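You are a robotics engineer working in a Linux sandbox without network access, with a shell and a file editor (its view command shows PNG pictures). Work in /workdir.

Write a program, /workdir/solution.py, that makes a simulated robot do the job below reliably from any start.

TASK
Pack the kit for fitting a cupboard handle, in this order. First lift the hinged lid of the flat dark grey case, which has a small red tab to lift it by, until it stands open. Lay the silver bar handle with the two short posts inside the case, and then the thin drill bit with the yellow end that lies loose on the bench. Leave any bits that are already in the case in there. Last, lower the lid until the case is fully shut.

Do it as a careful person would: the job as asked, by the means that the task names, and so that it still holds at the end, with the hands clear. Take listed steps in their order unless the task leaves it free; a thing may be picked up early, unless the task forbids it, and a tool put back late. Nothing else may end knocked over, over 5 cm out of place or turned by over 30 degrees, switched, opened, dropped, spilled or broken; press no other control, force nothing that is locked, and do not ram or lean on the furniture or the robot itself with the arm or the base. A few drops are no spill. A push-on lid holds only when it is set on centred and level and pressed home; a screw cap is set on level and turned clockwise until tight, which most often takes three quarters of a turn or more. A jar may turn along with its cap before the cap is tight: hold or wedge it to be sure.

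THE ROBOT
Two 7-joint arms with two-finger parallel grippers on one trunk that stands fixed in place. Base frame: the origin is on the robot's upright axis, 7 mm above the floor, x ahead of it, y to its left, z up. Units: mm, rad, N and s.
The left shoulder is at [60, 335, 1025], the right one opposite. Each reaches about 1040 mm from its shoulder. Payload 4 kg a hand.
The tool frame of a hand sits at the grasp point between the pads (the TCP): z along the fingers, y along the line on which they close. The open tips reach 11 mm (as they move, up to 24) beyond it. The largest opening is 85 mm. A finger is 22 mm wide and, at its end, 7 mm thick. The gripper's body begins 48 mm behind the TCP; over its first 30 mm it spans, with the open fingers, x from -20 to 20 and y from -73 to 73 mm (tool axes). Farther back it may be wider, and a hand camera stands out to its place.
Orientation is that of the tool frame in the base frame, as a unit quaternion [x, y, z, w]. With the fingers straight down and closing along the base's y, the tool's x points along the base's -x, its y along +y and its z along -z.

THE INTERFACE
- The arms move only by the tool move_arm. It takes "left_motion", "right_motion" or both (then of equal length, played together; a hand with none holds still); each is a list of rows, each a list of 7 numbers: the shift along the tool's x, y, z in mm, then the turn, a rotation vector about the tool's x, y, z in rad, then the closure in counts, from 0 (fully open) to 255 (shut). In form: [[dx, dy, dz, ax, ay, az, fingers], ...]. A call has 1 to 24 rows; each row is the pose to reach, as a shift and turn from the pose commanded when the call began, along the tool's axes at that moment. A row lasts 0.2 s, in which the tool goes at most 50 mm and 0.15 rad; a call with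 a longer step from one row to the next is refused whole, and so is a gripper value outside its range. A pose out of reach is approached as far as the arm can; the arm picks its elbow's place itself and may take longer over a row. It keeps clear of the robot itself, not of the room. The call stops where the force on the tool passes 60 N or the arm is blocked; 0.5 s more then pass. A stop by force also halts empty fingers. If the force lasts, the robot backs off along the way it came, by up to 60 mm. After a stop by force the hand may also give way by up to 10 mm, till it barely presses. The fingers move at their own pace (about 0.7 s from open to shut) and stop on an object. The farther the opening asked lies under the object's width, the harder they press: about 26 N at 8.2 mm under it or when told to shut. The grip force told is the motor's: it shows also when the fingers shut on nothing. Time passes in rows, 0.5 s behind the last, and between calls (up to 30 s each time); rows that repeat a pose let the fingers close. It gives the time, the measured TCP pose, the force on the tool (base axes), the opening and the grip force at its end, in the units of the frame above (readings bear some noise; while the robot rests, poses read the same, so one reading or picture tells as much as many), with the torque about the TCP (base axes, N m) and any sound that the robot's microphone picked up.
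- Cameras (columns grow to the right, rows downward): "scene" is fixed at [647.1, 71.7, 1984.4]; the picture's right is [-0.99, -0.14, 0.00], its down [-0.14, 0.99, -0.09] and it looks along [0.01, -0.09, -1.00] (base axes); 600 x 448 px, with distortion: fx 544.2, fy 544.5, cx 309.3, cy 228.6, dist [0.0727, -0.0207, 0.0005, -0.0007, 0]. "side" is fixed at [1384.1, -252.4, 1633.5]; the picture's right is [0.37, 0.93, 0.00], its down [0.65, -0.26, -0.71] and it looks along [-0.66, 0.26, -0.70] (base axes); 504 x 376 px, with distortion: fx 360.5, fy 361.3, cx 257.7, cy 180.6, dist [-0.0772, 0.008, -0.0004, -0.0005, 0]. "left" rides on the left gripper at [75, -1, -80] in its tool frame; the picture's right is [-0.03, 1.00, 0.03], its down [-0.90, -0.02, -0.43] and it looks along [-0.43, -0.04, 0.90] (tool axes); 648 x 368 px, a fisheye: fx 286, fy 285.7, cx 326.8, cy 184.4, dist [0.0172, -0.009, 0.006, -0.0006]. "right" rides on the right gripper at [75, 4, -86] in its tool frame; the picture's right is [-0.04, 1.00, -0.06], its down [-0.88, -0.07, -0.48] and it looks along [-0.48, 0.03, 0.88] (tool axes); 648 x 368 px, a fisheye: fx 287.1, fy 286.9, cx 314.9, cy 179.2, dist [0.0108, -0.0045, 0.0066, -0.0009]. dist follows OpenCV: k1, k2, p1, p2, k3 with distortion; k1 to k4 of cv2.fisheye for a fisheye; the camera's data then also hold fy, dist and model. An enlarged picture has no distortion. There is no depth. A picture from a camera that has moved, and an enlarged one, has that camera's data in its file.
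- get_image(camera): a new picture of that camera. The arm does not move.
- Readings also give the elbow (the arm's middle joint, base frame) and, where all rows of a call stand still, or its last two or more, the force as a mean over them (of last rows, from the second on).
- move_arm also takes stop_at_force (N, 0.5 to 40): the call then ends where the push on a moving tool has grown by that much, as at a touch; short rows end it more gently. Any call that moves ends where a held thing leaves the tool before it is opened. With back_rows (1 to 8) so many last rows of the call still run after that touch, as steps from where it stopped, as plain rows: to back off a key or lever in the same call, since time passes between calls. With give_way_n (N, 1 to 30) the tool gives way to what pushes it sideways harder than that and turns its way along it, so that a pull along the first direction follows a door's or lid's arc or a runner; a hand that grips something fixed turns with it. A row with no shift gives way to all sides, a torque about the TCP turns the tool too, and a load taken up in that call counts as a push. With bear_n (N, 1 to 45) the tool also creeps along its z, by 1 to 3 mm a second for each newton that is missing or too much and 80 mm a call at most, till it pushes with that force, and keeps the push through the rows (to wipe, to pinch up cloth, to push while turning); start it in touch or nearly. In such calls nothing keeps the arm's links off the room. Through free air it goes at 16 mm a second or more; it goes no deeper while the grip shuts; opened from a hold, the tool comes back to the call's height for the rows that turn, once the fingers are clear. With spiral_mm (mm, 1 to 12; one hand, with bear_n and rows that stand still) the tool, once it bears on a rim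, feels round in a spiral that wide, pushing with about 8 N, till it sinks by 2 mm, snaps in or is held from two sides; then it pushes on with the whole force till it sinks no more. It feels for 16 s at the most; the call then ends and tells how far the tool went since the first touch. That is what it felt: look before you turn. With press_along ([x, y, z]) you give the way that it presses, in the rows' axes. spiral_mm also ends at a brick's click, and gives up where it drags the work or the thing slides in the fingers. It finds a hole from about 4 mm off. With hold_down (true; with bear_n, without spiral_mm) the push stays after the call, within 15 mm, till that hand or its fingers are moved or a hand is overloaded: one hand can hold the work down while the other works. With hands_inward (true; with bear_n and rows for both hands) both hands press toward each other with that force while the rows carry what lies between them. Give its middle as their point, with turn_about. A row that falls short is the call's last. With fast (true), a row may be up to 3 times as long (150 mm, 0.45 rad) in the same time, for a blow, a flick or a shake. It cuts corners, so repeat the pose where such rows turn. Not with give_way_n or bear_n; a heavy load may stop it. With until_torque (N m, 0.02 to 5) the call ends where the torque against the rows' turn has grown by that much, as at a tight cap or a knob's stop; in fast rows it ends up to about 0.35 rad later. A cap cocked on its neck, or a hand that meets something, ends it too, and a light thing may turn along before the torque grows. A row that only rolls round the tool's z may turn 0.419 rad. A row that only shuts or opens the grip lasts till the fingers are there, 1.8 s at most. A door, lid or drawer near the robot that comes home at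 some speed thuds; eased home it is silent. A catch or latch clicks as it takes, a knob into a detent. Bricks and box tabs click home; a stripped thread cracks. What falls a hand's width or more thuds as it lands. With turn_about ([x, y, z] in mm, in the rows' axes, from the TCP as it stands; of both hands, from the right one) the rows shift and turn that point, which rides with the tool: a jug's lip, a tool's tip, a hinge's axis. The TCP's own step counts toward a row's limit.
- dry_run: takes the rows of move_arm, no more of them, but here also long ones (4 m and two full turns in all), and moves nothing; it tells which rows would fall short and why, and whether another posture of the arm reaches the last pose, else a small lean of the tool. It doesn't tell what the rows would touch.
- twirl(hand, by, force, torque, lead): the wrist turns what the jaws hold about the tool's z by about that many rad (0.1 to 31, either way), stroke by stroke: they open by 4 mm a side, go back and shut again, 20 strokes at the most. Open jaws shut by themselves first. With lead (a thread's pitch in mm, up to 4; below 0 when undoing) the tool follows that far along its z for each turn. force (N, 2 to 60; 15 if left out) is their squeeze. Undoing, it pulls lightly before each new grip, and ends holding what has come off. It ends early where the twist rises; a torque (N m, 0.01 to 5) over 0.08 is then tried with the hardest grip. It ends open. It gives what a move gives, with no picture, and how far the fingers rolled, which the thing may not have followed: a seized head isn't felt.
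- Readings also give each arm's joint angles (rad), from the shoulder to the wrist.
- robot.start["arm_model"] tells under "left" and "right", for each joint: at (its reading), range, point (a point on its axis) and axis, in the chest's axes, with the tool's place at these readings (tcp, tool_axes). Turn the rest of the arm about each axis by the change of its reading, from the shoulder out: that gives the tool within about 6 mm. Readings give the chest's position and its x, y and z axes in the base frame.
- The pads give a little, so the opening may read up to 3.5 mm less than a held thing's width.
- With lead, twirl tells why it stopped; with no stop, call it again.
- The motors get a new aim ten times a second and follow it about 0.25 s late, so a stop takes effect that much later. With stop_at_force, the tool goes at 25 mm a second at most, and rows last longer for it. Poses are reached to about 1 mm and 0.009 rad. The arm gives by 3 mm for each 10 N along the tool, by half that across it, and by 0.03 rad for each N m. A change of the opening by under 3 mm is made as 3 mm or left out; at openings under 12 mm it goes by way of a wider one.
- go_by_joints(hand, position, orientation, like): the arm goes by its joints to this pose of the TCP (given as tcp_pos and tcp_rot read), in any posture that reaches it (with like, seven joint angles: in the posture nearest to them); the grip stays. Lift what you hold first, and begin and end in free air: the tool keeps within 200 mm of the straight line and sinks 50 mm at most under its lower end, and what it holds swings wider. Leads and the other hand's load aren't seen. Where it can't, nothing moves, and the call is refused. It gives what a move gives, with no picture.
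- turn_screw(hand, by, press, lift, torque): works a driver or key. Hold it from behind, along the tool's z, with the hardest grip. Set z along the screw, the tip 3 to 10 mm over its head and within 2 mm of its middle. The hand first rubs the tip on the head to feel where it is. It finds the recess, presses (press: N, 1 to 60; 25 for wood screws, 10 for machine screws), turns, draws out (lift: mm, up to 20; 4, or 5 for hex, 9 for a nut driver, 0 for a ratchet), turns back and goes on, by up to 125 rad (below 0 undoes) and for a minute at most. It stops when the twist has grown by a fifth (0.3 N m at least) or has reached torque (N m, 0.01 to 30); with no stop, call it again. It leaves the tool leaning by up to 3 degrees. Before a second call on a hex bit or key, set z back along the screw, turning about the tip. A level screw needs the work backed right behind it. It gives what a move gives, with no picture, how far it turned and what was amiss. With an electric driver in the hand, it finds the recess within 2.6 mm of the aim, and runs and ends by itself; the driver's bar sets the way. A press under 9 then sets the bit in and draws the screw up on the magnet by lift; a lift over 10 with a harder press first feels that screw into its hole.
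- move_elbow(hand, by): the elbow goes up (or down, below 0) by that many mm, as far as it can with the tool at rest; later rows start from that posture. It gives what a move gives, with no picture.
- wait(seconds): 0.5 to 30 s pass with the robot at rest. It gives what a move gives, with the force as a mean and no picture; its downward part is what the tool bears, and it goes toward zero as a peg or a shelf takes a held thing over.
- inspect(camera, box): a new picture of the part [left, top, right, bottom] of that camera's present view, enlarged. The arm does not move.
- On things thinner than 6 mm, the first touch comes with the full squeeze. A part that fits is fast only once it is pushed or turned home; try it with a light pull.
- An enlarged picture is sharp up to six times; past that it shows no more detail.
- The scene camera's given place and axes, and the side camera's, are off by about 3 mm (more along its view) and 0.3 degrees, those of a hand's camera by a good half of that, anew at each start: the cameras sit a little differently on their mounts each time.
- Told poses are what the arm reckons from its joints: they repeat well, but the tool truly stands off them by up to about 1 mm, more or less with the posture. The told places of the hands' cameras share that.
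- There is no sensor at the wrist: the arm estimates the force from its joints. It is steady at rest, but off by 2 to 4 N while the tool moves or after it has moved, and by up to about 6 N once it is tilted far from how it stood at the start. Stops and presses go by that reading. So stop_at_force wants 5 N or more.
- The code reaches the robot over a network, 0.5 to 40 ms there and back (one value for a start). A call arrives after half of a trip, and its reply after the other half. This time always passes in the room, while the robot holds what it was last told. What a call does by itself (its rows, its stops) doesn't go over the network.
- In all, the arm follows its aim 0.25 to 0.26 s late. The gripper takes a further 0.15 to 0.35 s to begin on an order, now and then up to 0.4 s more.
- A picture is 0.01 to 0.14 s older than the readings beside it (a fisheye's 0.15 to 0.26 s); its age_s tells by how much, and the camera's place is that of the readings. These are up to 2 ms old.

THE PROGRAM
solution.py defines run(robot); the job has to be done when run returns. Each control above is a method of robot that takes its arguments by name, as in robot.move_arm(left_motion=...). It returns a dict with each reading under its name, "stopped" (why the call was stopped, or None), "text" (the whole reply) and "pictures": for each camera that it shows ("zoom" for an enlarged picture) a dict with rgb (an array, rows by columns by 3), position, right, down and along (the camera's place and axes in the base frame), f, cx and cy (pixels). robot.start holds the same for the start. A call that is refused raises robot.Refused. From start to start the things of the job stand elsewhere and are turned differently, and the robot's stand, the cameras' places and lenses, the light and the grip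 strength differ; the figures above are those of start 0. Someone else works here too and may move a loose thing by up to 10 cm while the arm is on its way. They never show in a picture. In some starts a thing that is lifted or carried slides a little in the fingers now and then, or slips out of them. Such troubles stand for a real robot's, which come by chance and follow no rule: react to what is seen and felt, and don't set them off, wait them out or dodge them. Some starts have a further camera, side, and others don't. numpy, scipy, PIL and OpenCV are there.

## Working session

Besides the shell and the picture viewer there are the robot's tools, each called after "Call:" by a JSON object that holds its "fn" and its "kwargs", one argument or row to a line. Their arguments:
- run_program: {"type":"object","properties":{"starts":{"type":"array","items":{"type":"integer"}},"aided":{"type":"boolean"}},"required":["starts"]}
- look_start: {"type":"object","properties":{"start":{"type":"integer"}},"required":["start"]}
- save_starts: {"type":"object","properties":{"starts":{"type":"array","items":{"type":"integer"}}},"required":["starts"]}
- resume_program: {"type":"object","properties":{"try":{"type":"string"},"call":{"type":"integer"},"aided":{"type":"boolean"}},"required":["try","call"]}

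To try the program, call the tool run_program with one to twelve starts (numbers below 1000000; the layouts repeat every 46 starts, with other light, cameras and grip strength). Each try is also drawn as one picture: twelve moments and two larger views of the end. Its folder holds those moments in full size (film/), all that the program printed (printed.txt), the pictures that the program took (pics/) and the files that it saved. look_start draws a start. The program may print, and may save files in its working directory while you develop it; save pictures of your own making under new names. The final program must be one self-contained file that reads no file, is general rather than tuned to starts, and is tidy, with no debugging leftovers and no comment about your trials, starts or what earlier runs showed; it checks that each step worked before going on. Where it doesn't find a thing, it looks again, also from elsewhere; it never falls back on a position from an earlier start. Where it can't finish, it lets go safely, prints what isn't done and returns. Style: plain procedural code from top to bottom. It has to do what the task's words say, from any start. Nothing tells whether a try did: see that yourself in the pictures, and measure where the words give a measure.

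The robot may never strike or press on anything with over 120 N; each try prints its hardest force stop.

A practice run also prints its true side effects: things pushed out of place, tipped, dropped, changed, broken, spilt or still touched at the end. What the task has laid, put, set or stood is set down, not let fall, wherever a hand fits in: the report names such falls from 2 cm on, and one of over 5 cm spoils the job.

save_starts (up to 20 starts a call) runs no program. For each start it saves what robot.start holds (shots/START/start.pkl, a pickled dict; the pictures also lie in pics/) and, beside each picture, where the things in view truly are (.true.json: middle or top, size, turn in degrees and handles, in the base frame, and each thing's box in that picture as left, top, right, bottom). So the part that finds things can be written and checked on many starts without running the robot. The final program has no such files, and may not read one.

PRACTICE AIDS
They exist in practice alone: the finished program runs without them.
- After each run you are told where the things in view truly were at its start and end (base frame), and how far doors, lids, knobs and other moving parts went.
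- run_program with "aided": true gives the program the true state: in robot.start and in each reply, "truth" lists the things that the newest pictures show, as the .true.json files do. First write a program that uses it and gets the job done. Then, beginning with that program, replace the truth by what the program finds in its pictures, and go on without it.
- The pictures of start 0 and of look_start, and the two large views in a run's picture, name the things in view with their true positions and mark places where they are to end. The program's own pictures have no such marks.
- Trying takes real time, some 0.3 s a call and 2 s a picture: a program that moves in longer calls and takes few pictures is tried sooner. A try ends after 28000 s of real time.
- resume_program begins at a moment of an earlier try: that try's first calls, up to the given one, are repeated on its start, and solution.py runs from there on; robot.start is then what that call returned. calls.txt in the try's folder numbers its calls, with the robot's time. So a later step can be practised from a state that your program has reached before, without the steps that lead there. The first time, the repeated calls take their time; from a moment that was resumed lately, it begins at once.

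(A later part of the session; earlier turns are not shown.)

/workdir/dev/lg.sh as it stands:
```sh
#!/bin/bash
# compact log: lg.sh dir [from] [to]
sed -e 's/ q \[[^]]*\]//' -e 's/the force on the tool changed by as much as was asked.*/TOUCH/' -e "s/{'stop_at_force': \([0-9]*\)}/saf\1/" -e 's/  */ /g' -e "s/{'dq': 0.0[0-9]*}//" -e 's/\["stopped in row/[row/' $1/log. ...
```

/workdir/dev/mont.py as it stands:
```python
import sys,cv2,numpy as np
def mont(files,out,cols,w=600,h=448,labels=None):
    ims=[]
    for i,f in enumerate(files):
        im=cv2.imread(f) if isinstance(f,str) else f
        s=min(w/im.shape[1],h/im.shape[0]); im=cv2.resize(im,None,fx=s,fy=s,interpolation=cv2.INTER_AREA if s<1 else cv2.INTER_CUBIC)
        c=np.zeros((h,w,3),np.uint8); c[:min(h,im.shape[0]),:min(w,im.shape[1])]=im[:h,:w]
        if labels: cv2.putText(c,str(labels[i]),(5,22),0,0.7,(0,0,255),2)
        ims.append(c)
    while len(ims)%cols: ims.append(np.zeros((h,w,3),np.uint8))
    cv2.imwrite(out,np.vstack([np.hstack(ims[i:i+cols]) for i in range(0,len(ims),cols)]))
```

Call:
{"fn": "run_program", "kwargs": {
  "starts": [24,2,1,3,4,5,7,8,10,11,12,13],
  "aided": true
}}

```text
start 24: the program ran to its end; ended at 467 s after 227 calls; force stops 1, the hardest at 82 N; side effects: bit case tipped; bit case on the floor; bit on the floor; bit on the floor; bit on the floor; bit was pushed out of place; picture: runs/023_start24/film.png
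truly, at the start (base frame, mm): bit case lid middle [663.0, -699.0, 890.0], turned to -0.0 degrees (shut 0.0, open 100.0); bar handle middle [505.0, -930.0, 856.0], turned -36.0 degrees; bit case top [664.0, -699.0, 854.0], turned -110.0 degrees; drill bit middle [350.0, -758.0, 858.0], turned 178.0 degrees; spray can middle [411.0, 369.0, 1300.0], turned -49.0 degrees; sealant cartridge middle [466.0, 291.0, 907.0], turned -49.0 degrees
truly, at the end (base frame, mm): bit case lid middle [487.0, -87.0, 4.0], turned to 10.9 degrees (shut 0.0, open 100.0); bar handle middle [445.0, -120.0, 25.0], turned -16.0 degrees; bit case top [484.0, -97.0, 54.0], turned -13.0 degrees; drill bit middle [480.0, -547.0, 858.0], turned -159.0 degrees; spray can middle [411.0, 369.0, 1300.0], turned -49.0 degrees; oak stain tin middle [336.0, 479.0, 1250.0], turned -52.0 degrees; sealant cartridge middle [466.0, 291.0, 907.0], turned -49.0 degrees; sealant cartridge middle [391.0, 378.0, 907.0], turned -52.0 degrees; screw box middle [261.0, 601.0, 1230.0], turned -52.0 degrees
truly, parts that move: bit case lid turns from 0 (shut) to 100 (open) degrees: -0 at the start, -0 to 100 on the way, 10.9 at the end
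Not done: the lid isn't fully shut.

start 2: the program ran to its end; ended at 314 s after 139 calls; force stops 0; side effects: none; picture: runs/023_start2/film.png
truly, at the start (base frame, mm): bit case lid middle [770.0, 91.0, 886.0], turned to -0.0 degrees (shut 0.0, open 100.0); bar handle middle [867.0, -223.0, 852.0], turned -168.0 degrees; bit case top [770.0, 92.0, 850.0], turned 21.0 degrees; drill bit middle [596.0, -131.0, 854.0], turned -156.0 degrees
truly, at the end (base frame, mm): bit case lid middle [768.0, 89.0, 886.0], turned to -0.0 degrees (shut 0.0, open 100.0); bar handle middle [771.0, 54.0, 860.0], turned 21.0 degrees; bit case top [767.0, 90.0, 850.0], turned 22.0 degrees; drill bit middle [818.0, 113.0, 858.0], turned -159.0 degrees
truly, parts that move: bit case lid turns from 0 (shut) to 100 (open) degrees: -0 at the start, -0 to 96 on the way, -0 at the end
The handle and the bit are in the case, and the lid is shut.

start 1: the program ran to its end; ended at 306 s after 134 calls; force stops 0; side effects: none; picture: runs/023_start1/film.png
truly, at the start (base frame, mm): bit case lid middle [698.0, 96.0, 885.0], turned to -0.0 degrees (shut 0.0, open 100.0); bar handle middle [558.0, -177.0, 851.0], turned -12.0 degrees; bit case top [696.0, 96.0, 849.0], turned 89.0 degrees; drill bit middle [512.0, -236.0, 853.0], turned -179.0 degrees; screw box middle [31.0, 606.0, 1233.0], turned -1.0 degrees; sealant cartridge middle [17.0, 559.0, 903.0], turned 2.0 degrees; spray can middle [-78.0, 564.0, 1295.0], turned 2.0 degrees
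truly, at the end (base frame, mm): bit case lid middle [697.0, 96.0, 885.0], turned to -0.0 degrees (shut 0.0, open 100.0); bar handle middle [735.0, 88.0, 855.0], turned 89.0 degrees; bit case top [696.0, 96.0, 849.0], turned 89.0 degrees; drill bit middle [693.0, 156.0, 861.0], turned -137.0 degrees; spray can middle [-78.0, 564.0, 1295.0], turned 2.0 degrees; sealant cartridge middle [17.0, 559.0, 903.0], turned 2.0 degrees; sealant cartridge middle [-98.0, 555.0, 903.0], turned -1.0 degrees
truly, parts that move: bit case lid turns from 0 (shut) to 100 (open) degrees: -0 at the start, -0 to 97.4 on the way, -0 at the end
The handle and the bit are in the case, and the lid is shut.

start 3: the program ran to its end; ended at 326 s after 149 calls; force stops 0; side effects: none; picture: runs/023_start3/film.png
truly, at the start (base frame, mm): bit case lid middle [673.0, 110.0, 895.0], turned to -0.0 degrees (shut 0.0, open 100.0); bar handle middle [803.0, -175.0, 861.0], turned -81.0 degrees; bit case top [674.0, 109.0, 859.0], turned -129.0 degrees; drill bit middle [576.0, -168.0, 863.0], turned -165.0 degrees; screw box middle [59.0, 598.0, 1243.0], turned -6.0 degrees; spray can middle [-52.0, 565.0, 1305.0], turned -2.0 degrees; sealant cartridge middle [42.0, 552.0, 913.0], turned -2.0 degrees
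truly, at the end (base frame, mm): bit case lid middle [675.0, 111.0, 895.0], turned to -0.0 degrees (shut 0.0, open 100.0); bar handle middle [653.0, 138.0, 869.0], turned -129.0 degrees; bit case top [676.0, 110.0, 859.0], turned -128.0 degrees; drill bit middle [649.0, 70.0, 867.0], turned 52.0 degrees; screw box middle [59.0, 598.0, 1243.0], turned -6.0 degrees; sealant cartridge middle [42.0, 552.0, 913.0], turned -2.0 degrees; spray can middle [-52.0, 565.0, 1305.0], turned -2.0 degrees; sealant cartridge middle [-73.0, 557.0, 913.0], turned -5.0 degrees; oak stain tin middle [-184.0, 585.0, 1255.0], turned -5.0 degrees
truly, parts that move: bit case lid turns from 0 (shut) to 100 (open) degrees: -0 at the start, -0 to 98.6 on the way, -0 at the end
The handle and the bit are in the case, and the lid is shut.

start 4: the program ran to its end; ended at 308 s after 138 calls; force stops 0; side effects: none; picture: runs/023_start4/film.png
truly, at the start (base frame, mm): bit case lid middle [747.0, 216.0, 882.0], turned to -0.0 degrees (shut 0.0, open 100.0); bar handle middle [744.0, -12.0, 848.0], turned 174.0 degrees; bit case top [747.0, 218.0, 846.0], turned 3.0 degrees; drill bit middle [569.0, -30.0, 850.0], turned 78.0 degrees
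truly, at the end (base frame, mm): bit case lid middle [746.0, 218.0, 882.0], turned to -0.0 degrees (shut 0.0, open 100.0); bar handle middle [741.0, 180.0, 852.0], turned 2.0 degrees; bit case top [746.0, 219.0, 846.0], turned 3.0 degrees; drill bit middle [797.0, 224.0, 854.0], turned -178.0 degrees
truly, parts that move: bit case lid turns from 0 (shut) to 100 (open) degrees: -0 at the start, -0 to 94.8 on the way, -0 at the end
The handle and the bit are in the case, and the lid is shut.

start 5: the program ran to its end; ended at 276 s after 127 calls; force stops 0; side effects: bit case was pushed out of place; picture: runs/023_start5/film.png
truly, at the start (base frame, mm): bit case lid middle [806.0, 60.0, 881.0], turned to -0.0 degrees (shut 0.0, open 100.0); bar handle middle [767.0, -214.0, 848.0], turned -137.0 degrees; bit case top [808.0, 60.0, 846.0], turned -89.0 degrees; drill bit middle [562.0, -188.0, 850.0], turned -121.0 degrees
truly, at the end (base frame, mm): bit case lid middle [577.0, 192.0, 968.0], turned to 87.9 degrees (shut 0.0, open 100.0); bar handle middle [563.0, 84.0, 856.0], turned -4.0 degrees; bit case top [571.0, 118.0, 846.0], turned -5.0 degrees; drill bit middle [621.0, 119.0, 854.0], turned 175.0 degrees; drill bit middle [563.0, 136.0, 853.0], turned -5.0 degrees; drill bit middle [586.0, 169.0, 853.0], turned -5.0 degrees; sealant cartridge middle [18.0, 549.0, 899.0], turned 1.0 degrees
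truly, parts that move: bit case lid turns from 0 (shut) to 100 (open) degrees: -0 at the start, -0 to 94.5 on the way, 87.9 at the end
Not done: the lid isn't fully shut.

start 7: the program ran to its end; ended at 332 s after 142 calls; force stops 0; side effects: none; picture: runs/023_start7/film.png
truly, at the start (base frame, mm): bit case lid middle [577.0, 354.0, 891.0], turned to -0.0 degrees (shut 0.0, open 100.0); bar handle middle [709.0, -214.0, 857.0], turned 4.0 degrees; bit case top [578.0, 353.0, 855.0], turned -154.0 degrees; drill bit middle [515.0, 71.0, 859.0], turned 118.0 degrees; bit case middle [578.0, 353.0, 869.0], turned -154.0 degrees
truly, at the end (base frame, mm): bit case lid middle [580.0, 355.0, 891.0], turned to -0.0 degrees (shut 0.0, open 100.0); bar handle middle [568.0, 391.0, 861.0], turned -153.0 degrees; bit case top [581.0, 353.0, 855.0], turned -153.0 degrees; drill bit middle [534.0, 328.0, 863.0], turned 27.0 degrees; bit case middle [581.0, 353.0, 869.0], turned -153.0 degrees
truly, parts that move: bit case lid turns from 0 (shut) to 100 (open) degrees: -0 at the start, -0 to 97.6 on the way, -0 at the end
The handle and the bit are in the case, and the lid is shut.

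start 8: the program ran to its end; ended at 341 s after 149 calls; force stops 0; side effects: none; picture: runs/023_start8/film.png
truly, at the start (base frame, mm): bit case lid middle [658.0, 216.0, 885.0], turned to -0.0 degrees (shut 0.0, open 100.0); bar handle middle [666.0, 13.0, 852.0], turned 4.0 degrees; bit case top [657.0, 215.0, 849.0], turned 133.0 degrees; drill bit middle [559.0, -80.0, 853.0], turned 177.0 degrees
truly, at the end (base frame, mm): bit case lid middle [655.0, 214.0, 885.0], turned to -0.0 degrees (shut 0.0, open 100.0); bar handle middle [686.0, 231.0, 860.0], turned 133.0 degrees; bit case top [654.0, 213.0, 849.0], turned 133.0 degrees; drill bit middle [618.0, 248.0, 857.0], turned -47.0 degrees
truly, parts that move: bit case lid turns from 0 (shut) to 100 (open) degrees: -0 at the start, -0 to 96.8 on the way, -0 at the end
The handle and the bit are in the case, and the lid is shut.

start 10: the program ran to its end; ended at 307 s after 135 calls; force stops 0; side effects: none; picture: runs/023_start10/film.png
truly, at the start (base frame, mm): bit case lid middle [716.0, 255.0, 887.0], turned to -0.0 degrees (shut 0.0, open 100.0); bar handle middle [697.0, -77.0, 853.0], turned -141.0 degrees; bit case top [718.0, 255.0, 851.0], turned -106.0 degrees; drill bit middle [561.0, -93.0, 855.0], turned -143.0 degrees
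truly, at the end (base frame, mm): bit case lid middle [720.0, 256.0, 887.0], turned to -0.0 degrees (shut 0.0, open 100.0); bar handle middle [686.0, 274.0, 857.0], turned -106.0 degrees; bit case top [722.0, 256.0, 851.0], turned -105.0 degrees; drill bit middle [707.0, 209.0, 859.0], turned 75.0 degrees
truly, parts that move: bit case lid turns from 0 (shut) to 100 (open) degrees: -0 at the start, -0 to 98.5 on the way, -0 at the end
The handle and the bit are in the case, and the lid is shut.

start 11: the program ran to its end; ended at 480 s after 205 calls; force stops 0; side effects: none; picture: runs/023_start11/film.png
truly, at the start (base frame, mm): bit case lid middle [900.0, 217.0, 890.0], turned to -0.0 degrees (shut 0.0, open 100.0); bar handle middle [877.0, -73.0, 856.0], turned -46.0 degrees; bit case top [901.0, 217.0, 854.0], turned -87.0 degrees; drill bit middle [722.0, -110.0, 858.0], turned -99.0 degrees
truly, at the end (base frame, mm): bit case lid middle [900.0, 215.0, 890.0], turned to -0.0 degrees (shut 0.0, open 100.0); bar handle middle [863.0, 218.0, 860.0], turned -87.0 degrees; bit case top [902.0, 215.0, 854.0], turned -88.0 degrees; drill bit middle [908.0, 163.0, 862.0], turned 94.0 degrees
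truly, parts that move: bit case lid turns from 0 (shut) to 100 (open) degrees: -0 at the start, -0 to 94.1 on the way, -0 at the end
The handle and the bit are in the case, and the lid is shut.

start 12: the program ran to its end; ended at 373 s after 161 calls; force stops 0; side effects: none; picture: runs/023_start12/film.png
truly, at the start (base frame, mm): bit case lid middle [857.0, 186.0, 900.0], turned to -0.0 degrees (shut 0.0, open 100.0); bar handle middle [848.0, -168.0, 866.0], turned -106.0 degrees; bit case top [856.0, 187.0, 864.0], turned 70.0 degrees; drill bit middle [585.0, -50.0, 868.0], turned -5.0 degrees
truly, at the end (base frame, mm): bit case lid middle [857.0, 185.0, 900.0], turned to -0.0 degrees (shut 0.0, open 100.0); bar handle middle [888.0, 168.0, 870.0], turned 69.0 degrees; bit case top [855.0, 186.0, 864.0], turned 70.0 degrees; drill bit middle [868.0, 231.0, 872.0], turned -110.0 degrees
truly, parts that move: bit case lid turns from 0 (shut) to 100 (open) degrees: -0 at the start, -0 to 98.1 on the way, -0 at the end
The handle and the bit are in the case, and the lid is shut.

start 13: the program ran to its end; ended at 440 s after 194 calls; force stops 0; side effects: bit case was pushed out of place; picture: runs/023_start13/film.png
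truly, at the start (base frame, mm): bit case lid middle [856.0, -9.0, 892.0], turned to -0.0 degrees (shut 0.0, open 100.0); bar handle middle [653.0, -238.0, 858.0], turned 163.0 degrees; bit case top [857.0, -9.0, 856.0], turned -98.0 degrees; drill bit middle [559.0, -64.0, 860.0], turned -72.0 degrees
truly, at the end (base frame, mm): bit case lid middle [557.0, 140.0, 892.0], turned to -0.0 degrees (shut 0.0, open 100.0); bar handle middle [546.0, 111.0, 866.0], turned -4.0 degrees; bit case top [558.0, 141.0, 856.0], turned -6.0 degrees; drill bit middle [612.0, 138.0, 864.0], turned 174.0 degrees; screw box middle [12.0, 595.0, 1239.0], turned -3.0 degrees; drill bit middle [550.0, 160.0, 863.0], turned -6.0 degrees; drill bit middle [574.0, 194.0, 863.0], turned -5.0 degrees; drill bit middle [568.0, 126.0, 863.0], turned -8.0 degrees; bit case middle [558.0, 141.0, 870.0], turned -6.0 degrees
truly, parts that move: bit case lid turns from 0 (shut) to 100 (open) degrees: -0 at the start, -0 to 99.7 on the way, -0 at the end
Not done: the lid isn't fully shut.
```

```bash
cd /workdir; python3 dev/sm.py runs/023_*; for s in 24; do sed -n '/STEP shut/,$p' runs/023_start$s/log.txt > /tmp/log.txt; W=200 dev/lg.sh /tmp 1 60; done
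```

```text
1: |OPE slideT relT3 lid98/97.2(0.9) |HAN s0.7 laid1 sh3048 |BIT s0.69 laid2 sh784 |SHU lid96/97.2(1.0) fl0.16 |BAC slideT fl0.03 The handle and the bit are in the case, and the lid is shut.
10: |OPE slideT relT3 lid99/97.0(0.9) |HAN s0.85 laid1 sh2372 |BIT s0.83 laid0 sh880 |SHU lid97/97.0(0.8) fl-0.1 |BAC slideT fl0.36 The handle and the bit are in the case, and the lid is shut.
11: |OPE slideT relT3 lid98/94.1(0.4) |HAN notran s0.63 drawF notran s0.71 notran s0.37 scene s0.66 notran s0.33 scene s0.67 notran s0.37 scene s0.66 notran s0.46 scene s0.67 notran s0.37 scene s0.67 notran s0.37 scene s0.66 notran s0.37 scene s0.65 notran s0.37 scene s0.65 notran s0.52 drawT s0.81 laid1 sh2192 |BIT s0.75 laid1 sh844 |SHU lid92/94.1(0.5) pr4.2 fl0.06 |BAC slideT fl0.16 The handle and the bit are in the case, and the lid is shut.
12: |OPE slideT relT8 lid100/97.1(0.5) |HAN notran s0.46 scene s0.79 notran s0.53 drawT s0.74 laid6 sh3344 |BIT s0.9 laid1 sh1416 |SHU lid98/97.1(0.5) pr5.9 fl0.08 |BAC slideT fl-0.3 The handle and the bit are in the case, and the lid is shut.
13: |OPE slideT relT13 lid100/98.5(0.6) |HAN s0.64 laid7 sh3836 |BIT s0.77 laid3 sh928 |SHU lid101/98.5(0.5) pr8.6 pr2.5 pr2.2 fl2.36 !press_lid scene pr2.3 pr2.2 pr2.4 fl2.46 !press_lid Not done: the lid isn't fully shut.
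2: |OPE slideT relT9 lid99/94.4(0.6) |HAN s0.71 laid5 sh3076 |BIT s0.85 laid1 sh788 |SHU lid96/94.4(0.5) pr6.0 fl0.02 |BAC slideT fl-0.1 The handle and the bit are in the case, and the lid is shut.
24: |OPE slideT relT10 lid98/88.8(0.9) |HAN s0.74 !carry_into_case s0.43 sh0 scene s0.82 s0.73 laid5 sh2732 |BIT s0.78 laid17 !carry_into_case s0.75 !look_into_case sh0 scene s0.93 s0.85 laid0 !look_into_case sh0 scene s0.43 scene s0.51 scene s0.3 scene s0.35 scene s0.21 scene s0.38 s0.42 s0.45 s0.29 s0.28 s0.31 s0.34 s0.64 s0.55 s-0.0 s0.38 s0.32 s0.41 s0.49 s0.15 s0.47 |SHU lid102/92.0(0.1) scene !take_standing_tab !look_into_case lid102/90.1(0.2) scene STOP@217 flNone SLIP@218 !press_lid scene THUD@226 Not done: the lid isn't fully shut.
3: |OPE slideT relT7 lid98/98.6(0.9) |HAN notran s0.79 drawF notran s0.82 s0.86 laid3 sh3572 |BIT s0.7 laid3 sh860 |SHU lid97/98.6(0.9) pr6.0 fl0.16 |BAC slideT fl0.36 The handle and the bit are in the case, and the lid is shut.
4: |OPE slideT relT5 lid98/94.7(0.5) |HAN s0.81 laid0 sh2396 |BIT s0.84 laid2 sh1088 |SHU lid93/94.8(0.5) pr4.4 fl-0.1 |BAC slideT fl-0.1 The handle and the bit are in the case, and the lid is shut.
5: |OPE slideT relT6 lid98/94.5(0.6) |HAN s0.76 SLIP@74 !carry_into_case s0.84 s0.84 laid4 sh3456 |BIT s0.81 laid3 sh832 |SHU lid96/94.5(0.2) scene flNone !press_lid scene flNone !press_lid Not done: the lid isn't fully shut.
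7: |OPE slideT relT7 lid99/97.1(0.9) |HAN s0.69 laid1 sh2460 |BIT s0.84 laid1 sh976 |SHU lid96/97.1(0.9) pr5.9 fl-1.1 |BAC slideT fl-1.1 The handle and the bit are in the case, and the lid is shut.
8: |OPE slideT relT2 lid98/96.8(0.9) |HAN s0.79 SLIP@71 !carry_into_case s0.81 s0.8 laid7 sh2436 |BIT s0.82 laid1 sh1184 |SHU lid95/96.8(0.9) pr3.9 fl-0.2 |BAC slideT fl-0.1 The handle and the bit are in the case, and the lid is shut.
=== STEP shut
 186 go_b r n0 t407 [ 386.3 -595.5 1174.3] F [-0.6 0.7 0.2] w 85.1 0.0  
 187 go_b r n0 t408 [ 396.4 -610.2 1113.2] F [-1.4 0.7 0.5] w 85.1 0.1  
 188 move r n1 t410 [ 396.4 -610.4 1112.5] F [-1.6 1.2 0. ] w 62.3 0.0 
 PIC 49 right T case [ 336. -436. 850. 58.] lid 92.0 H [ 372.7 -397.9 854. 149. ] B [ 523.1 -519.6 850. 163. ]
lid seen 102 0.13031922
 190 go_b r n0 t413 [ 295.1 -383.4 1166. ] F [1.7 0.1 0.5] w 62.3 0.1  
 PIC 50 scene T case [ 336. -436. 850. 58.] lid 92.0 H [ 372.7 -397.9 854. 149. ] B [ 523.1 -519.6 850. 163. ]
 PIC 51 side T case [ 336. -436. 850. 58.] lid 92.0 H [ 372.7 -397.9 854. 149. ] B [ 523.1 -519.6 850. 163. ]
 PIC 52 left T case [ 336. -436. 850. 58.] lid 92.0 H [ 372.7 -397.9 854. 149. ] B [ 523.1 -519.6 850. 163. ]
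 PIC 53 right T case [ 336. -436. 850. 58.] lid 92.0 H [ 372.7 -397.9 854. 149. ] B [ 523.1 -519.6 850. 163. ]
 195 go_b r n0 t418 [ 395.9 -610.4 1113.3] F [-1.5 1.8 -1. ] w 62.3 0.0  
 196 move r n1 t418 [ 401.2 -592.2 1104.5] F [-0.5 1.3 -0.2] w 62.3 0.0 
 197 move r n14 t422 [ 403.3 -587.6 1074.7] F [-2. -1.4 -0.6] w 62.3 0.0 saf12 
 198 move r n1 t423 [ 403.6 -588.1 1074.8] F [-1. -1.9 0.8] w 0.0 15.4 
 199 move r n1 t425 [ 403.1 -587.9 1074.1] F [-1.1 -0.9 -0.2] w 61.9 0.1 
 200 move r n1 t426 [ 403.1 -588. 1074.1] F [-1.1 -0.9 -0.2] w 80.0 0.2 
 201 move r n5 t428 [ 391.5 -625.1 1132.1] F [-1.6 1.9 -0.3] w 80.0 0.0 
take_standing_tab [] -> False case [ 432.1 -492.1 849.4 73. ] real 1065
 202 go_b r n0 t429 [ 356.4 -572.7 1272.2] F [-1.8 0.4 -0.4] w 80.0 0.1  
 203 go_b r n0 t432 [ 443.9 -464.4 1019.3] F [ 0.6 -1.4 0.1] w 80.0 0.2  
 204 move r n1 t433 [ 443.9 -464.4 1019.3] F [ 0.6 -1.4 0.1] w 85.1 0.1 
 PIC 54 right T case [ 337. -437. 850. 58.] lid 90.1 H [ 372.5 -398.7 854. 150. ] B [ 523.1 -519.6 850. 163. ]
match [0.2 0. ]
look_into_case [] -> None case [ 432.1 -492.1 849.4 73. ] real 1076
 206 go_b r n0 t436 [ 385.7 -595.8 1174.2] F [ 1.3 -0.3 0.6] w 85.1 0.0  
 207 go_b r n0 t437 [ 396. -610.5 1112.5] F [-0.7 -0.2 0.5] w 85.1 0.0  
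 208 move r n1 t438 [ 395.8 -610.3 1113. ] F [-1.3 0. 0.7] w 61.9 0.2 
 PIC 55 right T case [ 337. -437. 850. 58.] lid 90.1 H [ 372.5 -398.7 854. 150. ] B [ 523.1 -519.6 850. 163. ]
lid seen 102 0.18103592
 210 go_b r n0 t442 [ 295.6 -383.8 1166. ] F [ 0.1 0.4 -0.3] w 61.9 0.1  
 PIC 56 scene T case [ 337. -437. 850. 58.] lid 90.1 H [ 372.5 -398.7 854. 150. ] B [ 523.1 -519.6 850. 163. ]
 PIC 57 side T case [ 337. -437. 850. 58.] lid 90.1 H [ 372.5 -398.7 854. 150. ] B [ 523.1 -519.6 850. 163. ]
 PIC 58 left T case [ 337. -437. 850. 58.] lid 90.1 H [ 372.5 -398.7 854. 150. ] B [ 523.1 -519.6 850. 163. ]
 PIC 59 right T case [ 337. -437. 850. 58.] lid 90.1 H [ 372.5 -398.7 854. 150. ] B [ 523.1 -519.6 850. 163. ]
 215 go_b r n0 t446 [ 225.1 -570.4 1011.7] F [-5.9 1.2 50.7] w 72.0 20.6 {'dq': 0.17} 
 216 move r n1 t451 [ 224.6 -570.8 1011.4] F [-6.5 1.1 49.8] w 72.0 20.7 
 217 move r n5 t452 [ 224.7 -571.7 1010.3] F [-0.7 3. 4.9] w 63.3 3.2 ['stops so far: 1, the hardest at 82 N', 'stopped in row 2 (right hand): the force on the tool passed its limit at 82 N (the readi
flush None
 218 move r n10 t455 [ 222.8 -568.9 986.7] F [-1. 2.4 3.5] w 30.4 20.5 ['stops so far: 1, the hardest at 82 N', 'stopped in row 9 (right hand): the held thing left the tool; the commanded pose is now 
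press_lid [] -> False case [ 254.9 -516. 849.4 237.9] real 1135
 219 go_b r n0 t457 [ 295. -383.3 1165.8] F [ -0.6 0.2 -10.1] w 8.4 20.6  ['stops so far: 1, the hardest at 82 N']
 PIC 60 scene T case [ 313. -329. 926. 77.] lid 100.0 H [ 335.9 -266.3 912. 167. ] B [ 520.1 -531.6 850. -159. ]
 PIC 61 side T case [ 313. -329. 926. 78.] lid 100.0 H [ 335.7 -265.3 912. 168. ] B [ 520.1 -531.6 850. -159. ]
 PIC 62 left T case [ 314. -328. 927. 77.] lid 100.0 H [ 336.9 -264.3 913. 167. ] B [ 520.1 -531.6 850. -159. ]
 PIC 63 right T case [ 314. -328. 927. 77.] lid 100.0 H [ 336.9 -264.3 913. 167. ] B [ 520.1 -531.6 850. -159. ]
 224 move r n1 t459 [ 295.2 -384. 1166.3] F [-1.4 0.8 -9.9] w 8.7 20.5 ['stops so far: 1, the hardest at 82 N']
 225 move r n24 t464 [ 294.5 -383.4 1098.2] F [ 0. 0.7 -5.9] w 8.4 20.9 saf7 ['stops so far: 1, the hardest at 82 N', "stopped in row 24 (right hand): TOUCH
 226 move r n1 t466 [ 295.3 -383.6 1098. ] F [ 0.4 -0.4 -0.1] w 26.0 0.1 ['the right upper arm leant on something, up to 8 N', 'heard: thud, thud, thud', 'stops so far: 1, the hardest at 82 N']
 227 move r n5 t467 [ 293.1 -382.9 1168.7] F [-1.3 -0.2 -1. ] w 26.0 0.1 ['stops so far: 1, the hardest at 82 N']
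```

```bash
cd /workdir; sed -n '/release_catch/,/STEP shut/p' runs/023_start24/log.txt | grep -v "^  [0-9]* move r n1 " > /tmp/log.txt; W=190 dev/lg.sh /tmp 1 82
```

```text
release_catch ['right'] -> True case [ 447.3 -464.9 849.4 74.8] real 236
 49 move l n8 t98 [ 488.1 -314.6 916.8] F [ 0.2 1.5 -1. ] w 0.0 15.4 
 50 go_b l n0 t104 [ 238.5 167.8 1165.7] F [-0.4 -3.7 -2.6] w 0.0 15.0  
 52 move r n24 t110 [ 462.8 -405.3 1005.7] F [ 0.4 2.2 -1.3] w 50.0 20.6 
 53 move r n24 t115 [ 444.3 -474.3 1065.1] F [-1.7 4. 1.1] w 50.0 20.4 
 54 move r n24 t121 [ 420.9 -562.6 1085.3] F [ 0.3 2.9 19.7] w 50.0 20.8 
 56 move r n3 t124 [ 414.7 -587.5 1113.1] F [-0.7 0.5 -0.2] w 68.8 0.0 
 PIC 10 right T case [ 440. -492. 850. 75.] lid 88.8 H [ 497.4 -940.5 850. -36. ] B [ 393. -759.5 850. 178. ]
lid seen 98 0.90565974
 58 go_b r n0 t125 [ 402.1 -573.1 1175.4] F [-1.2 -0.9 -0.9] w 68.4 0.1  
 59 go_b r n0 t133 [ 416.7 -484.1 1160.9] F [0.2 0.9 0. ] w 68.4 0.1  
 60 go_b r n0 t135 [ 437.9 -493. 1018.8] F [ 0.4 0. -0.1] w 68.4 0.1  
 PIC 11 right T case [ 440. -492. 850. 75.] lid 88.8 H [ 497.4 -940.5 850. -36. ] B [ 393. -759.5 850. 178. ]
match [0.9 0. ]
look_into_case [] -> case [ 441.3 -490. 849.4 74.7] real 366
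=== STEP handle
plan_transfer ['handle'] {'cost': 6.55, 'hand': 'right', 'grasp': [0.34, 0.0, -0.94], 'way': array([ 462.5, -442.9, 897.4, 524.8]), 'spot': array([51., -8., 4., 90.])} 1.0s
 63 go_b r n0 t139 [ 415.7 -485.2 1161. ] F [ 1. 0.3 -0.6] w 85.1 0.0  
 64 go_b r n0 t152 [ 480.2 -920.6 1049.6] F [ 1.1 1.6 -0.8] w 85.1 0.0  
 65 go_b r n0 t153 [ 478.8 -916.4 940.8] F [0. 1.5 0.1] w 85.1 0.1  
 PIC 12 right T case [ 440. -492. 850. 75.] lid 88.8 H [ 497.4 -940.5 850. -36. ] B [ 393. -759.5 850. 178. ]
see handle [(0.74, array([ 499.1, -938.2, 849.4, 324.4])), (0.38, array([ 594.8, -928.8, 849.4, 216.7]))]
 68 move r n3 t157 [ 496.1 -935.9 915.3] F [0.4 0.3 0. ] w 35.9 0.0 
 69 move r n13 t160 [ 496.4 -936.4 876.6] F [-0.1 1.3 1.5] w 35.9 0.1 saf7 
 72 move r n6 t164 [ 476.8 -922.5 942.4] F [ 0.7 0. -2.5] w 19.9 0.0 
carry_into_case ['handle'] -> False case [ 441.3 -490. 849.4 74.7] real 428
 PIC 13 right T case [ 440. -492. 850. 75.] lid 88.8 H [ 503.2 -1035.4 850. -37. ] B [ 393. -759.5 850. 178. ]
see handle [(0.43, array([ 510.9, -1062.2, 849.4, 323. ])), (0.38, array([ 505.3, -1030.9, 849.4, 322.5]))]
 75 go_b r n0 t167 [ 478.2 -925.9 1052.4] F [-0.5 1.1 -1.4] w 85.1 0.0  
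 76 go_b r n0 t171 [ 431. -455.2 1161.6] F [ 1.4 1. -0.2] w 85.1 0.1 {'dq': 0.1} 
 77 go_b r n0 t172 [ 453.5 -462.6 1018.7] F [-0.1 0.4 0.5] w 85.1 0.0  
 PIC 14 right T case [ 440. -492. 850. 75.] lid 88.8 H [ 503.2 -1035.4 850. -37. ] B [ 393. -759.5 850. 178. ]
match [0.9 0. ]
look_into_case [] -> case [ 438.4 -493.7 849.4 74.5] real 446
shows 0.0
 79 go_b r n0 t178 [ 295.2 -384.1 1166.5] F [ 1.4 -0.3 -1.4] w 85.1 0.0  
 PIC 15 scene T case [ 440. -492. 850. 75.] lid 88.8 H [ 503.2 -1035.4 850. -37. ] B [ 393. -759.5 850. 178. ]
 PIC 16 scene T case [ 440. -492. 850. 75.] lid 88.8 H [ 503.2 -1035.4 850. -37. ] B [ 393. -759.5 850. 178. ]
see handle [(0.82, array([ 505.7, -1027.4, 849.4, 321.8])), (0.15, array([ 481.7, -1039.9, 849.4, 299.7]))]
plan_transfer ['handle'] {'cost': 6.4, 'hand': 'right', 'grasp': [0.5, 0.0, -0.87], 'way': array([ 459.8, -446.8, 897.4, 524.5]), 'spot': array([51., -8., 4., 90.])} 0.6s
 82 go_b r n0 t190 [ 476.2 -1007.2 1054.4] F [0.1 3.1 1.3] w 85.1 0.1  
 83 go_b r n0 t192 [ 473.9 -1002.9 935.2] F [-0.1 0. -0.4] w 85.1 0.1  
 PIC 17 right T case [ 440. -492. 850. 75.] lid 88.8 H [ 503.2 -1035.4 850. -37. ] B [ 393. -759.5 850. 178. ]
see handle [(0.73, array([ 501.4, -1032.8, 849.4, 323.3])), (0.35, array([ 617.8, -1026.2, 849.4, 202.8]))]
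 86 move r n3 t195 [ 497.4 -1029.7 915.9] F [-0.2 1. -0.3] w 35.5 0.0 
 87 move r n14 t199 [ 497.5 -1029.9 876.2] F [0.4 1.9 0.6] w 35.5 0.0 saf7 
 89 move r n4 t201 [ 497.4 -1029.3 923.2] F [ 1.1 0.5 -1.4] w 11.6 20.9 
 90 move r n24 t207 [ 734.1 -640.4 923.8] F [-0.5 0.3 -0.4] w 11.6 20.8 
 91 move r n24 t212 [ 465.7 -449.1 921.9] F [ 0.8 0.7 -0.8] w 11.6 20.6 
 93 move r n16 t216 [ 463.9 -447.5 884.6] F [0.1 0.8 1.3] w 11.6 20.8 saf7 [row 16 (right hand): TOUCH
laid 4.960906335802747 5.05870468582625 [0.1 0.8 1.3]
 95 move r n6 t219 [ 497.7 -457. 945.1] F [ 1.7 0.8 -1. ] w 19.9 0.0 
carry_into_case ['handle'] -> True case [ 438.4 -493.7 849.4 74.5] real 562
 97 go_b r n0 t226 [ 449.9 -466.5 1019.5] F [0.4 0.8 0.5] w 85.1 0.0  
 PIC 18 right T case [ 433. -491. 850. 74.] lid 88.8 H [ 457.4 -444.4 854. 165. ] B [ 393. -759.5 850. 178. ]
match [0.9 0. ]
look_into_case [] -> case [ 432.1 -492.1 849.4 73. ] real 573
shows 2732.0
=== STEP bit
plan_transfer ['bit'] {'cost': 4.97, 'hand': 'right', 'grasp': [0.0, -0.14, -0.99], 'way': array([ 339.4, -466.9, 897.4, 343. ]), 'spot': array([ -3., 96., 4., 270.])} 1.9s
 99 go_b r n0 t229 [ 429.1 -459.9 1162.6] F [ 1.5 1.1 -1.2] w 85.1 0.1  
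 100 go_b r n0 t232 [ 391.9 -760.5 1137. ] F [-0.2 1.5 -0.4] w 85.1 0.0  
 101 go_b r n0 t233 [ 395. -764.6 943.8] F [-0.3 1.5 1.3] w 85.1 0.0  
 PIC 19 right T case [ 433. -491. 850. 74.] lid 88.8 H [ 457.4 -444.4 854. 165. ] B [ 393. -759.5 850. 178. ]
see bit [(0.78, array([ 392.7, -758.9, 849.4, 177.7])), (0.32, array([ 305.5, -755.6, 849.4, 358. ]))]
 104 move r n2 t236 [ 392.5 -762.1 915.2] F [-0.4 0.4 -0.2] w 40.1 0.0 
 105 move r n14 t240 [ 392.7 -762. 875.3] F [-0.8 -0.4 1.8] w 40.1 0.0 saf7 
 107 move r n4 t242 [ 392.8 -762.6 923.4] F [-1.1 0.7 -1.3] w 16.0 20.9 
 108 move r n24 t248 [ 583.4 -650.1 923.7] F [-1.3 1.1 -1.4] w 16.0 20.8 
 109 move r n24 t253 [ 507.8 -530.6 923.1] F [ 1.9 -0.2 -0.1] w 16.0 20.9 
 110 move r n12 t256 [ 341.1 -463.3 922.2] F [ 1.5 1.5 -0.3] w 16.0 21.0 
 112 move r n16 t259 [ 340.9 -463.3 895.7] F [0.1 0.8 2.3] w 16.0 20.7 saf7 [row 11 (right hand): TOUCH
laid 16.630658963390715 16.64303817924885 [0.1 0.8 2.3]
 113 move r n24 t265 [ 645.7 -586.3 922.5] F [-0.5 1.4 -0.8] w 16.0 20.5 
 114 move r n24 t270 [ 548.2 -670.5 922.6] F [ 1. 3. -0.1] w 16.0 20.7 
 115 move r n24 t275 [ 404.8 -753.1 922.7] F [ 0. -0.4 0.1] w 16.0 20.8 
 116 move r n2 t276 [ 391.4 -762.5 922.5] F [ 0.9 0.8 -0.6] w 16.0 20.7 
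 117 move r n2 t277 [ 393.3 -761.9 900.8] F [0.1 1. 1.2] w 16.0 20.4 
 118 move r n10 t280 [ 393. -761.6 879.9] F [-0.2 0. 1.9] w 16.0 20.9 saf7 [row 10 (right hand): TOUCH
 120 move r n6 t283 [ 391.8 -772.7 949. ] F [ 0.2 0.7 -0.1] w 23.9 0.1 
carry_into_case ['bit'] -> False case [ 432.1 -492.1 849.4 73. ] real 726
 PIC 20 right T case [ 336. -436. 850. 58.] lid 92.8 H [ 372.7 -397.9 854. 149. ] B [ 392.9 -759.3 850. 177. ]
```

```bash
cd /workdir; for s in 5 11 1; do grep -B1 "^lid seen" runs/023_start$s/log.txt | cut -c1-80; done; cat dev/vw.py; grep -h "click" runs/023_*/log.txt | wc -l; grep "heard" runs/023_start13/log.txt | cut -c1-250;  grep -B1 "^see" runs/023_start11/log.txt | grep -v "^--" | sed -n 5,26p | cut -c1-150
```

```text
  PIC 10 left T case [571. 118. 842. -95.] lid 94.5 H [ 758.1 -204.5  842.  -137
lid seen 98 0.5667495
--
  PIC 18 left T case [571. 118. 842. -95.] lid 94.5 H [562.1  71.  846.   -4. ] 
lid seen 96 0.19249073
  PIC 10 left T case [566. 135. 850. -93.] lid 94.1 H [869.1 -80.6 850.  -46. ] 
lid seen 98 0.3883744
--
  PIC 43 left T case [566. 135. 850. -93.] lid 94.1 H [558.4  88.  854.   -3. ] 
lid seen 92 0.48452255
  PIC 10 left T case [571. 247. 845. -72.] lid 97.2 H [ 555.5 -188.7  845.   -12
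lid seen 98 0.9437087
--
  PIC 16 left T case [571. 247. 845. -72.] lid 97.2 H [578.7 195.6 849.   18. ] 
lid seen 96 0.9506264
import sys,pickle,cv2,numpy as np
from mont import mont
from PIL import Image
d=sys.argv[1]; ims=[pickle.load(open(f'{d}/view{int(n):02d}.pkl','rb'))['picture']['rgb'] for n in sys.argv[2:]]
H=max(i.shape[0] for i in ims); W=max(i.shape[1] for i in ims)
ims=[np.pad(i,((0,H-i.shape[0]),(0,W-i.shape[1]),(0,0))) for i in ims]
if len(ims)%2: ims.append(0*ims[0])
Image.fromarray(np.vstack([np.hstack(ims[i:i+2]) for i in range(0,len(ims),2)])).save('/workdir/dev/m0.png')
10
  163 move l n6 t392 [549.8  75.6 919.4] F [-2.8  4.3 17.7] w 0.0 30.7 q [-0.5  0.7 -0.   1.3  0.   1.2  0. ] {'bear_n': 20} ['heard: click']
  PIC 12 right T case [566. 135. 850. -93.] lid 94.1 H [869.1 -80.6 850.  -46. ] B [728.7 -67.5 850.  -99. ]
see handle [(0.63, array([869.5, -83.1, 849.2, 313.3])), (0.6, array([865.9, -79.2, 849.2, 310.7]))]
  PIC 13 right T case [566. 135. 850. -93.] lid 94.1 H [ 954.2 -117.8  850.   -45. ] B [728.7 -67.5 850.  -99. ]
see handle [(0.71, array([ 952.7, -117.4,  849.2,  315.2])), (0.25, array([855.1, -56. , 849.2, 338.4]))]
  PIC 14 right T case [566. 135. 850. -93.] lid 94.1 H [ 954.2 -117.8  850.   -45. ] B [728.7 -67.5 850.  -99. ]
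see handle [(0.37, array([897.2, -65. , 849.2, 142.3])), (0.3, array([ 931.9, -200.2,  849.2,   25.1]))]
  PIC 16 scene T case [566. 135. 850. -93.] lid 94.1 H [ 954.2 -117.8  850.   -45. ] B [728.7 -67.5 850.  -99. ]
see handle [(0.66, array([ 948.1, -115. ,  849.2,  314.3])), (0.22, array([963.5, -97.4, 849.2, 135.3]))]
  PIC 17 right T case [566. 135. 850. -93.] lid 94.1 H [ 954.2 -117.8  850.   -45. ] B [728.7 -67.5 850.  -99. ]
see handle [(0.33, array([894.2, -64.9, 849.2, 142.6])), (0.28, array([ 944.6, -111.1,  849.2,  314.5]))]
  PIC 19 scene T case [566. 135. 850. -93.] lid 94.1 H [ 954.2 -117.8  850.   -45. ] B [728.7 -67.5 850.  -99. ]
see handle [(0.67, array([ 948.1, -115.1,  849.2,  314.3])), (0.22, array([963.6, -97.5, 849.2, 135.1]))]
  PIC 20 right T case [566. 135. 850. -93.] lid 94.1 H [ 954.2 -117.8  850.   -45. ] B [728.7 -67.5 850.  -99. ]
see handle [(0.37, array([892.9, -62.7, 849.2, 142.8])), (0.33, array([ 956.3, -122.4,  849.2,  315.7]))]
  PIC 22 scene T case [566. 135. 850. -93.] lid 94.1 H [ 954.2 -117.8  850.   -45. ] B [728.7 -67.5 850.  -99. ]
see handle [(0.66, array([ 948.2, -115. ,  849.2,  314.1])), (0.23, array([963.6, -97.3, 849.2, 135.2]))]
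  PIC 23 right T case [566. 135. 850. -93.] lid 94.1 H [ 954.2 -117.8  850.   -45. ] B [728.7 -67.5 850.  -99. ]
see handle [(0.46, array([ 955.4, -121.3,  849.2,  315.5])), (0.36, array([892.8, -62.9, 849.2, 142.8]))]
  PIC 25 scene T case [566. 135. 850. -93.] lid 94.1 H [ 954.2 -117.8  850.   -45. ] B [728.7 -67.5 850.  -99. ]
see handle [(0.67, array([ 948.1, -115. ,  849.2,  314.3])), (0.23, array([963.6, -97.3, 849.2, 135.2]))]
  PIC 26 right T case [566. 135. 850. -93.] lid 94.1 H [ 954.2 -117.8  850.   -45. ] B [728.7 -67.5 850.  -99. ]
see handle [(0.37, array([892.5, -63.1, 849.2, 142.7])), (0.27, array([ 944.9, -111.2,  849.2,  314.4]))]
```

```bash
cd /workdir/dev; cat > vw.py <<'EOF'
import sys,pickle,cv2,numpy as np
from PIL import Image
ims=[]
for a in sys.argv[1:]:
    if not a.isdigit(): d='/workdir/runs/'+a.split('/')[-1]; continue
    ims.append(pickle.load(open(f'{d}/view{int(a):02d}.pkl','rb'))['picture']['rgb'])
H=max(i.shape[0] for i in ims); W=max(i.shape[1] for i in ims)
ims=[np.pad(i,((0,H-i.shape[0]),(0,W-i.shape[1]),(0,0))) for i in ims]
if len(ims)%2: ims.append(0*ims[0])
Image.fromarray(np.vstack([np.hstack(ims[i:i+2]) for i in range(0,len(ims),2)])).save('/workdir/dev/m0.png')
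EOF
python3 vw.py 023_start5 18 19 023_start1 16 11 023_start11 14 15
```

```text
(no output)
```

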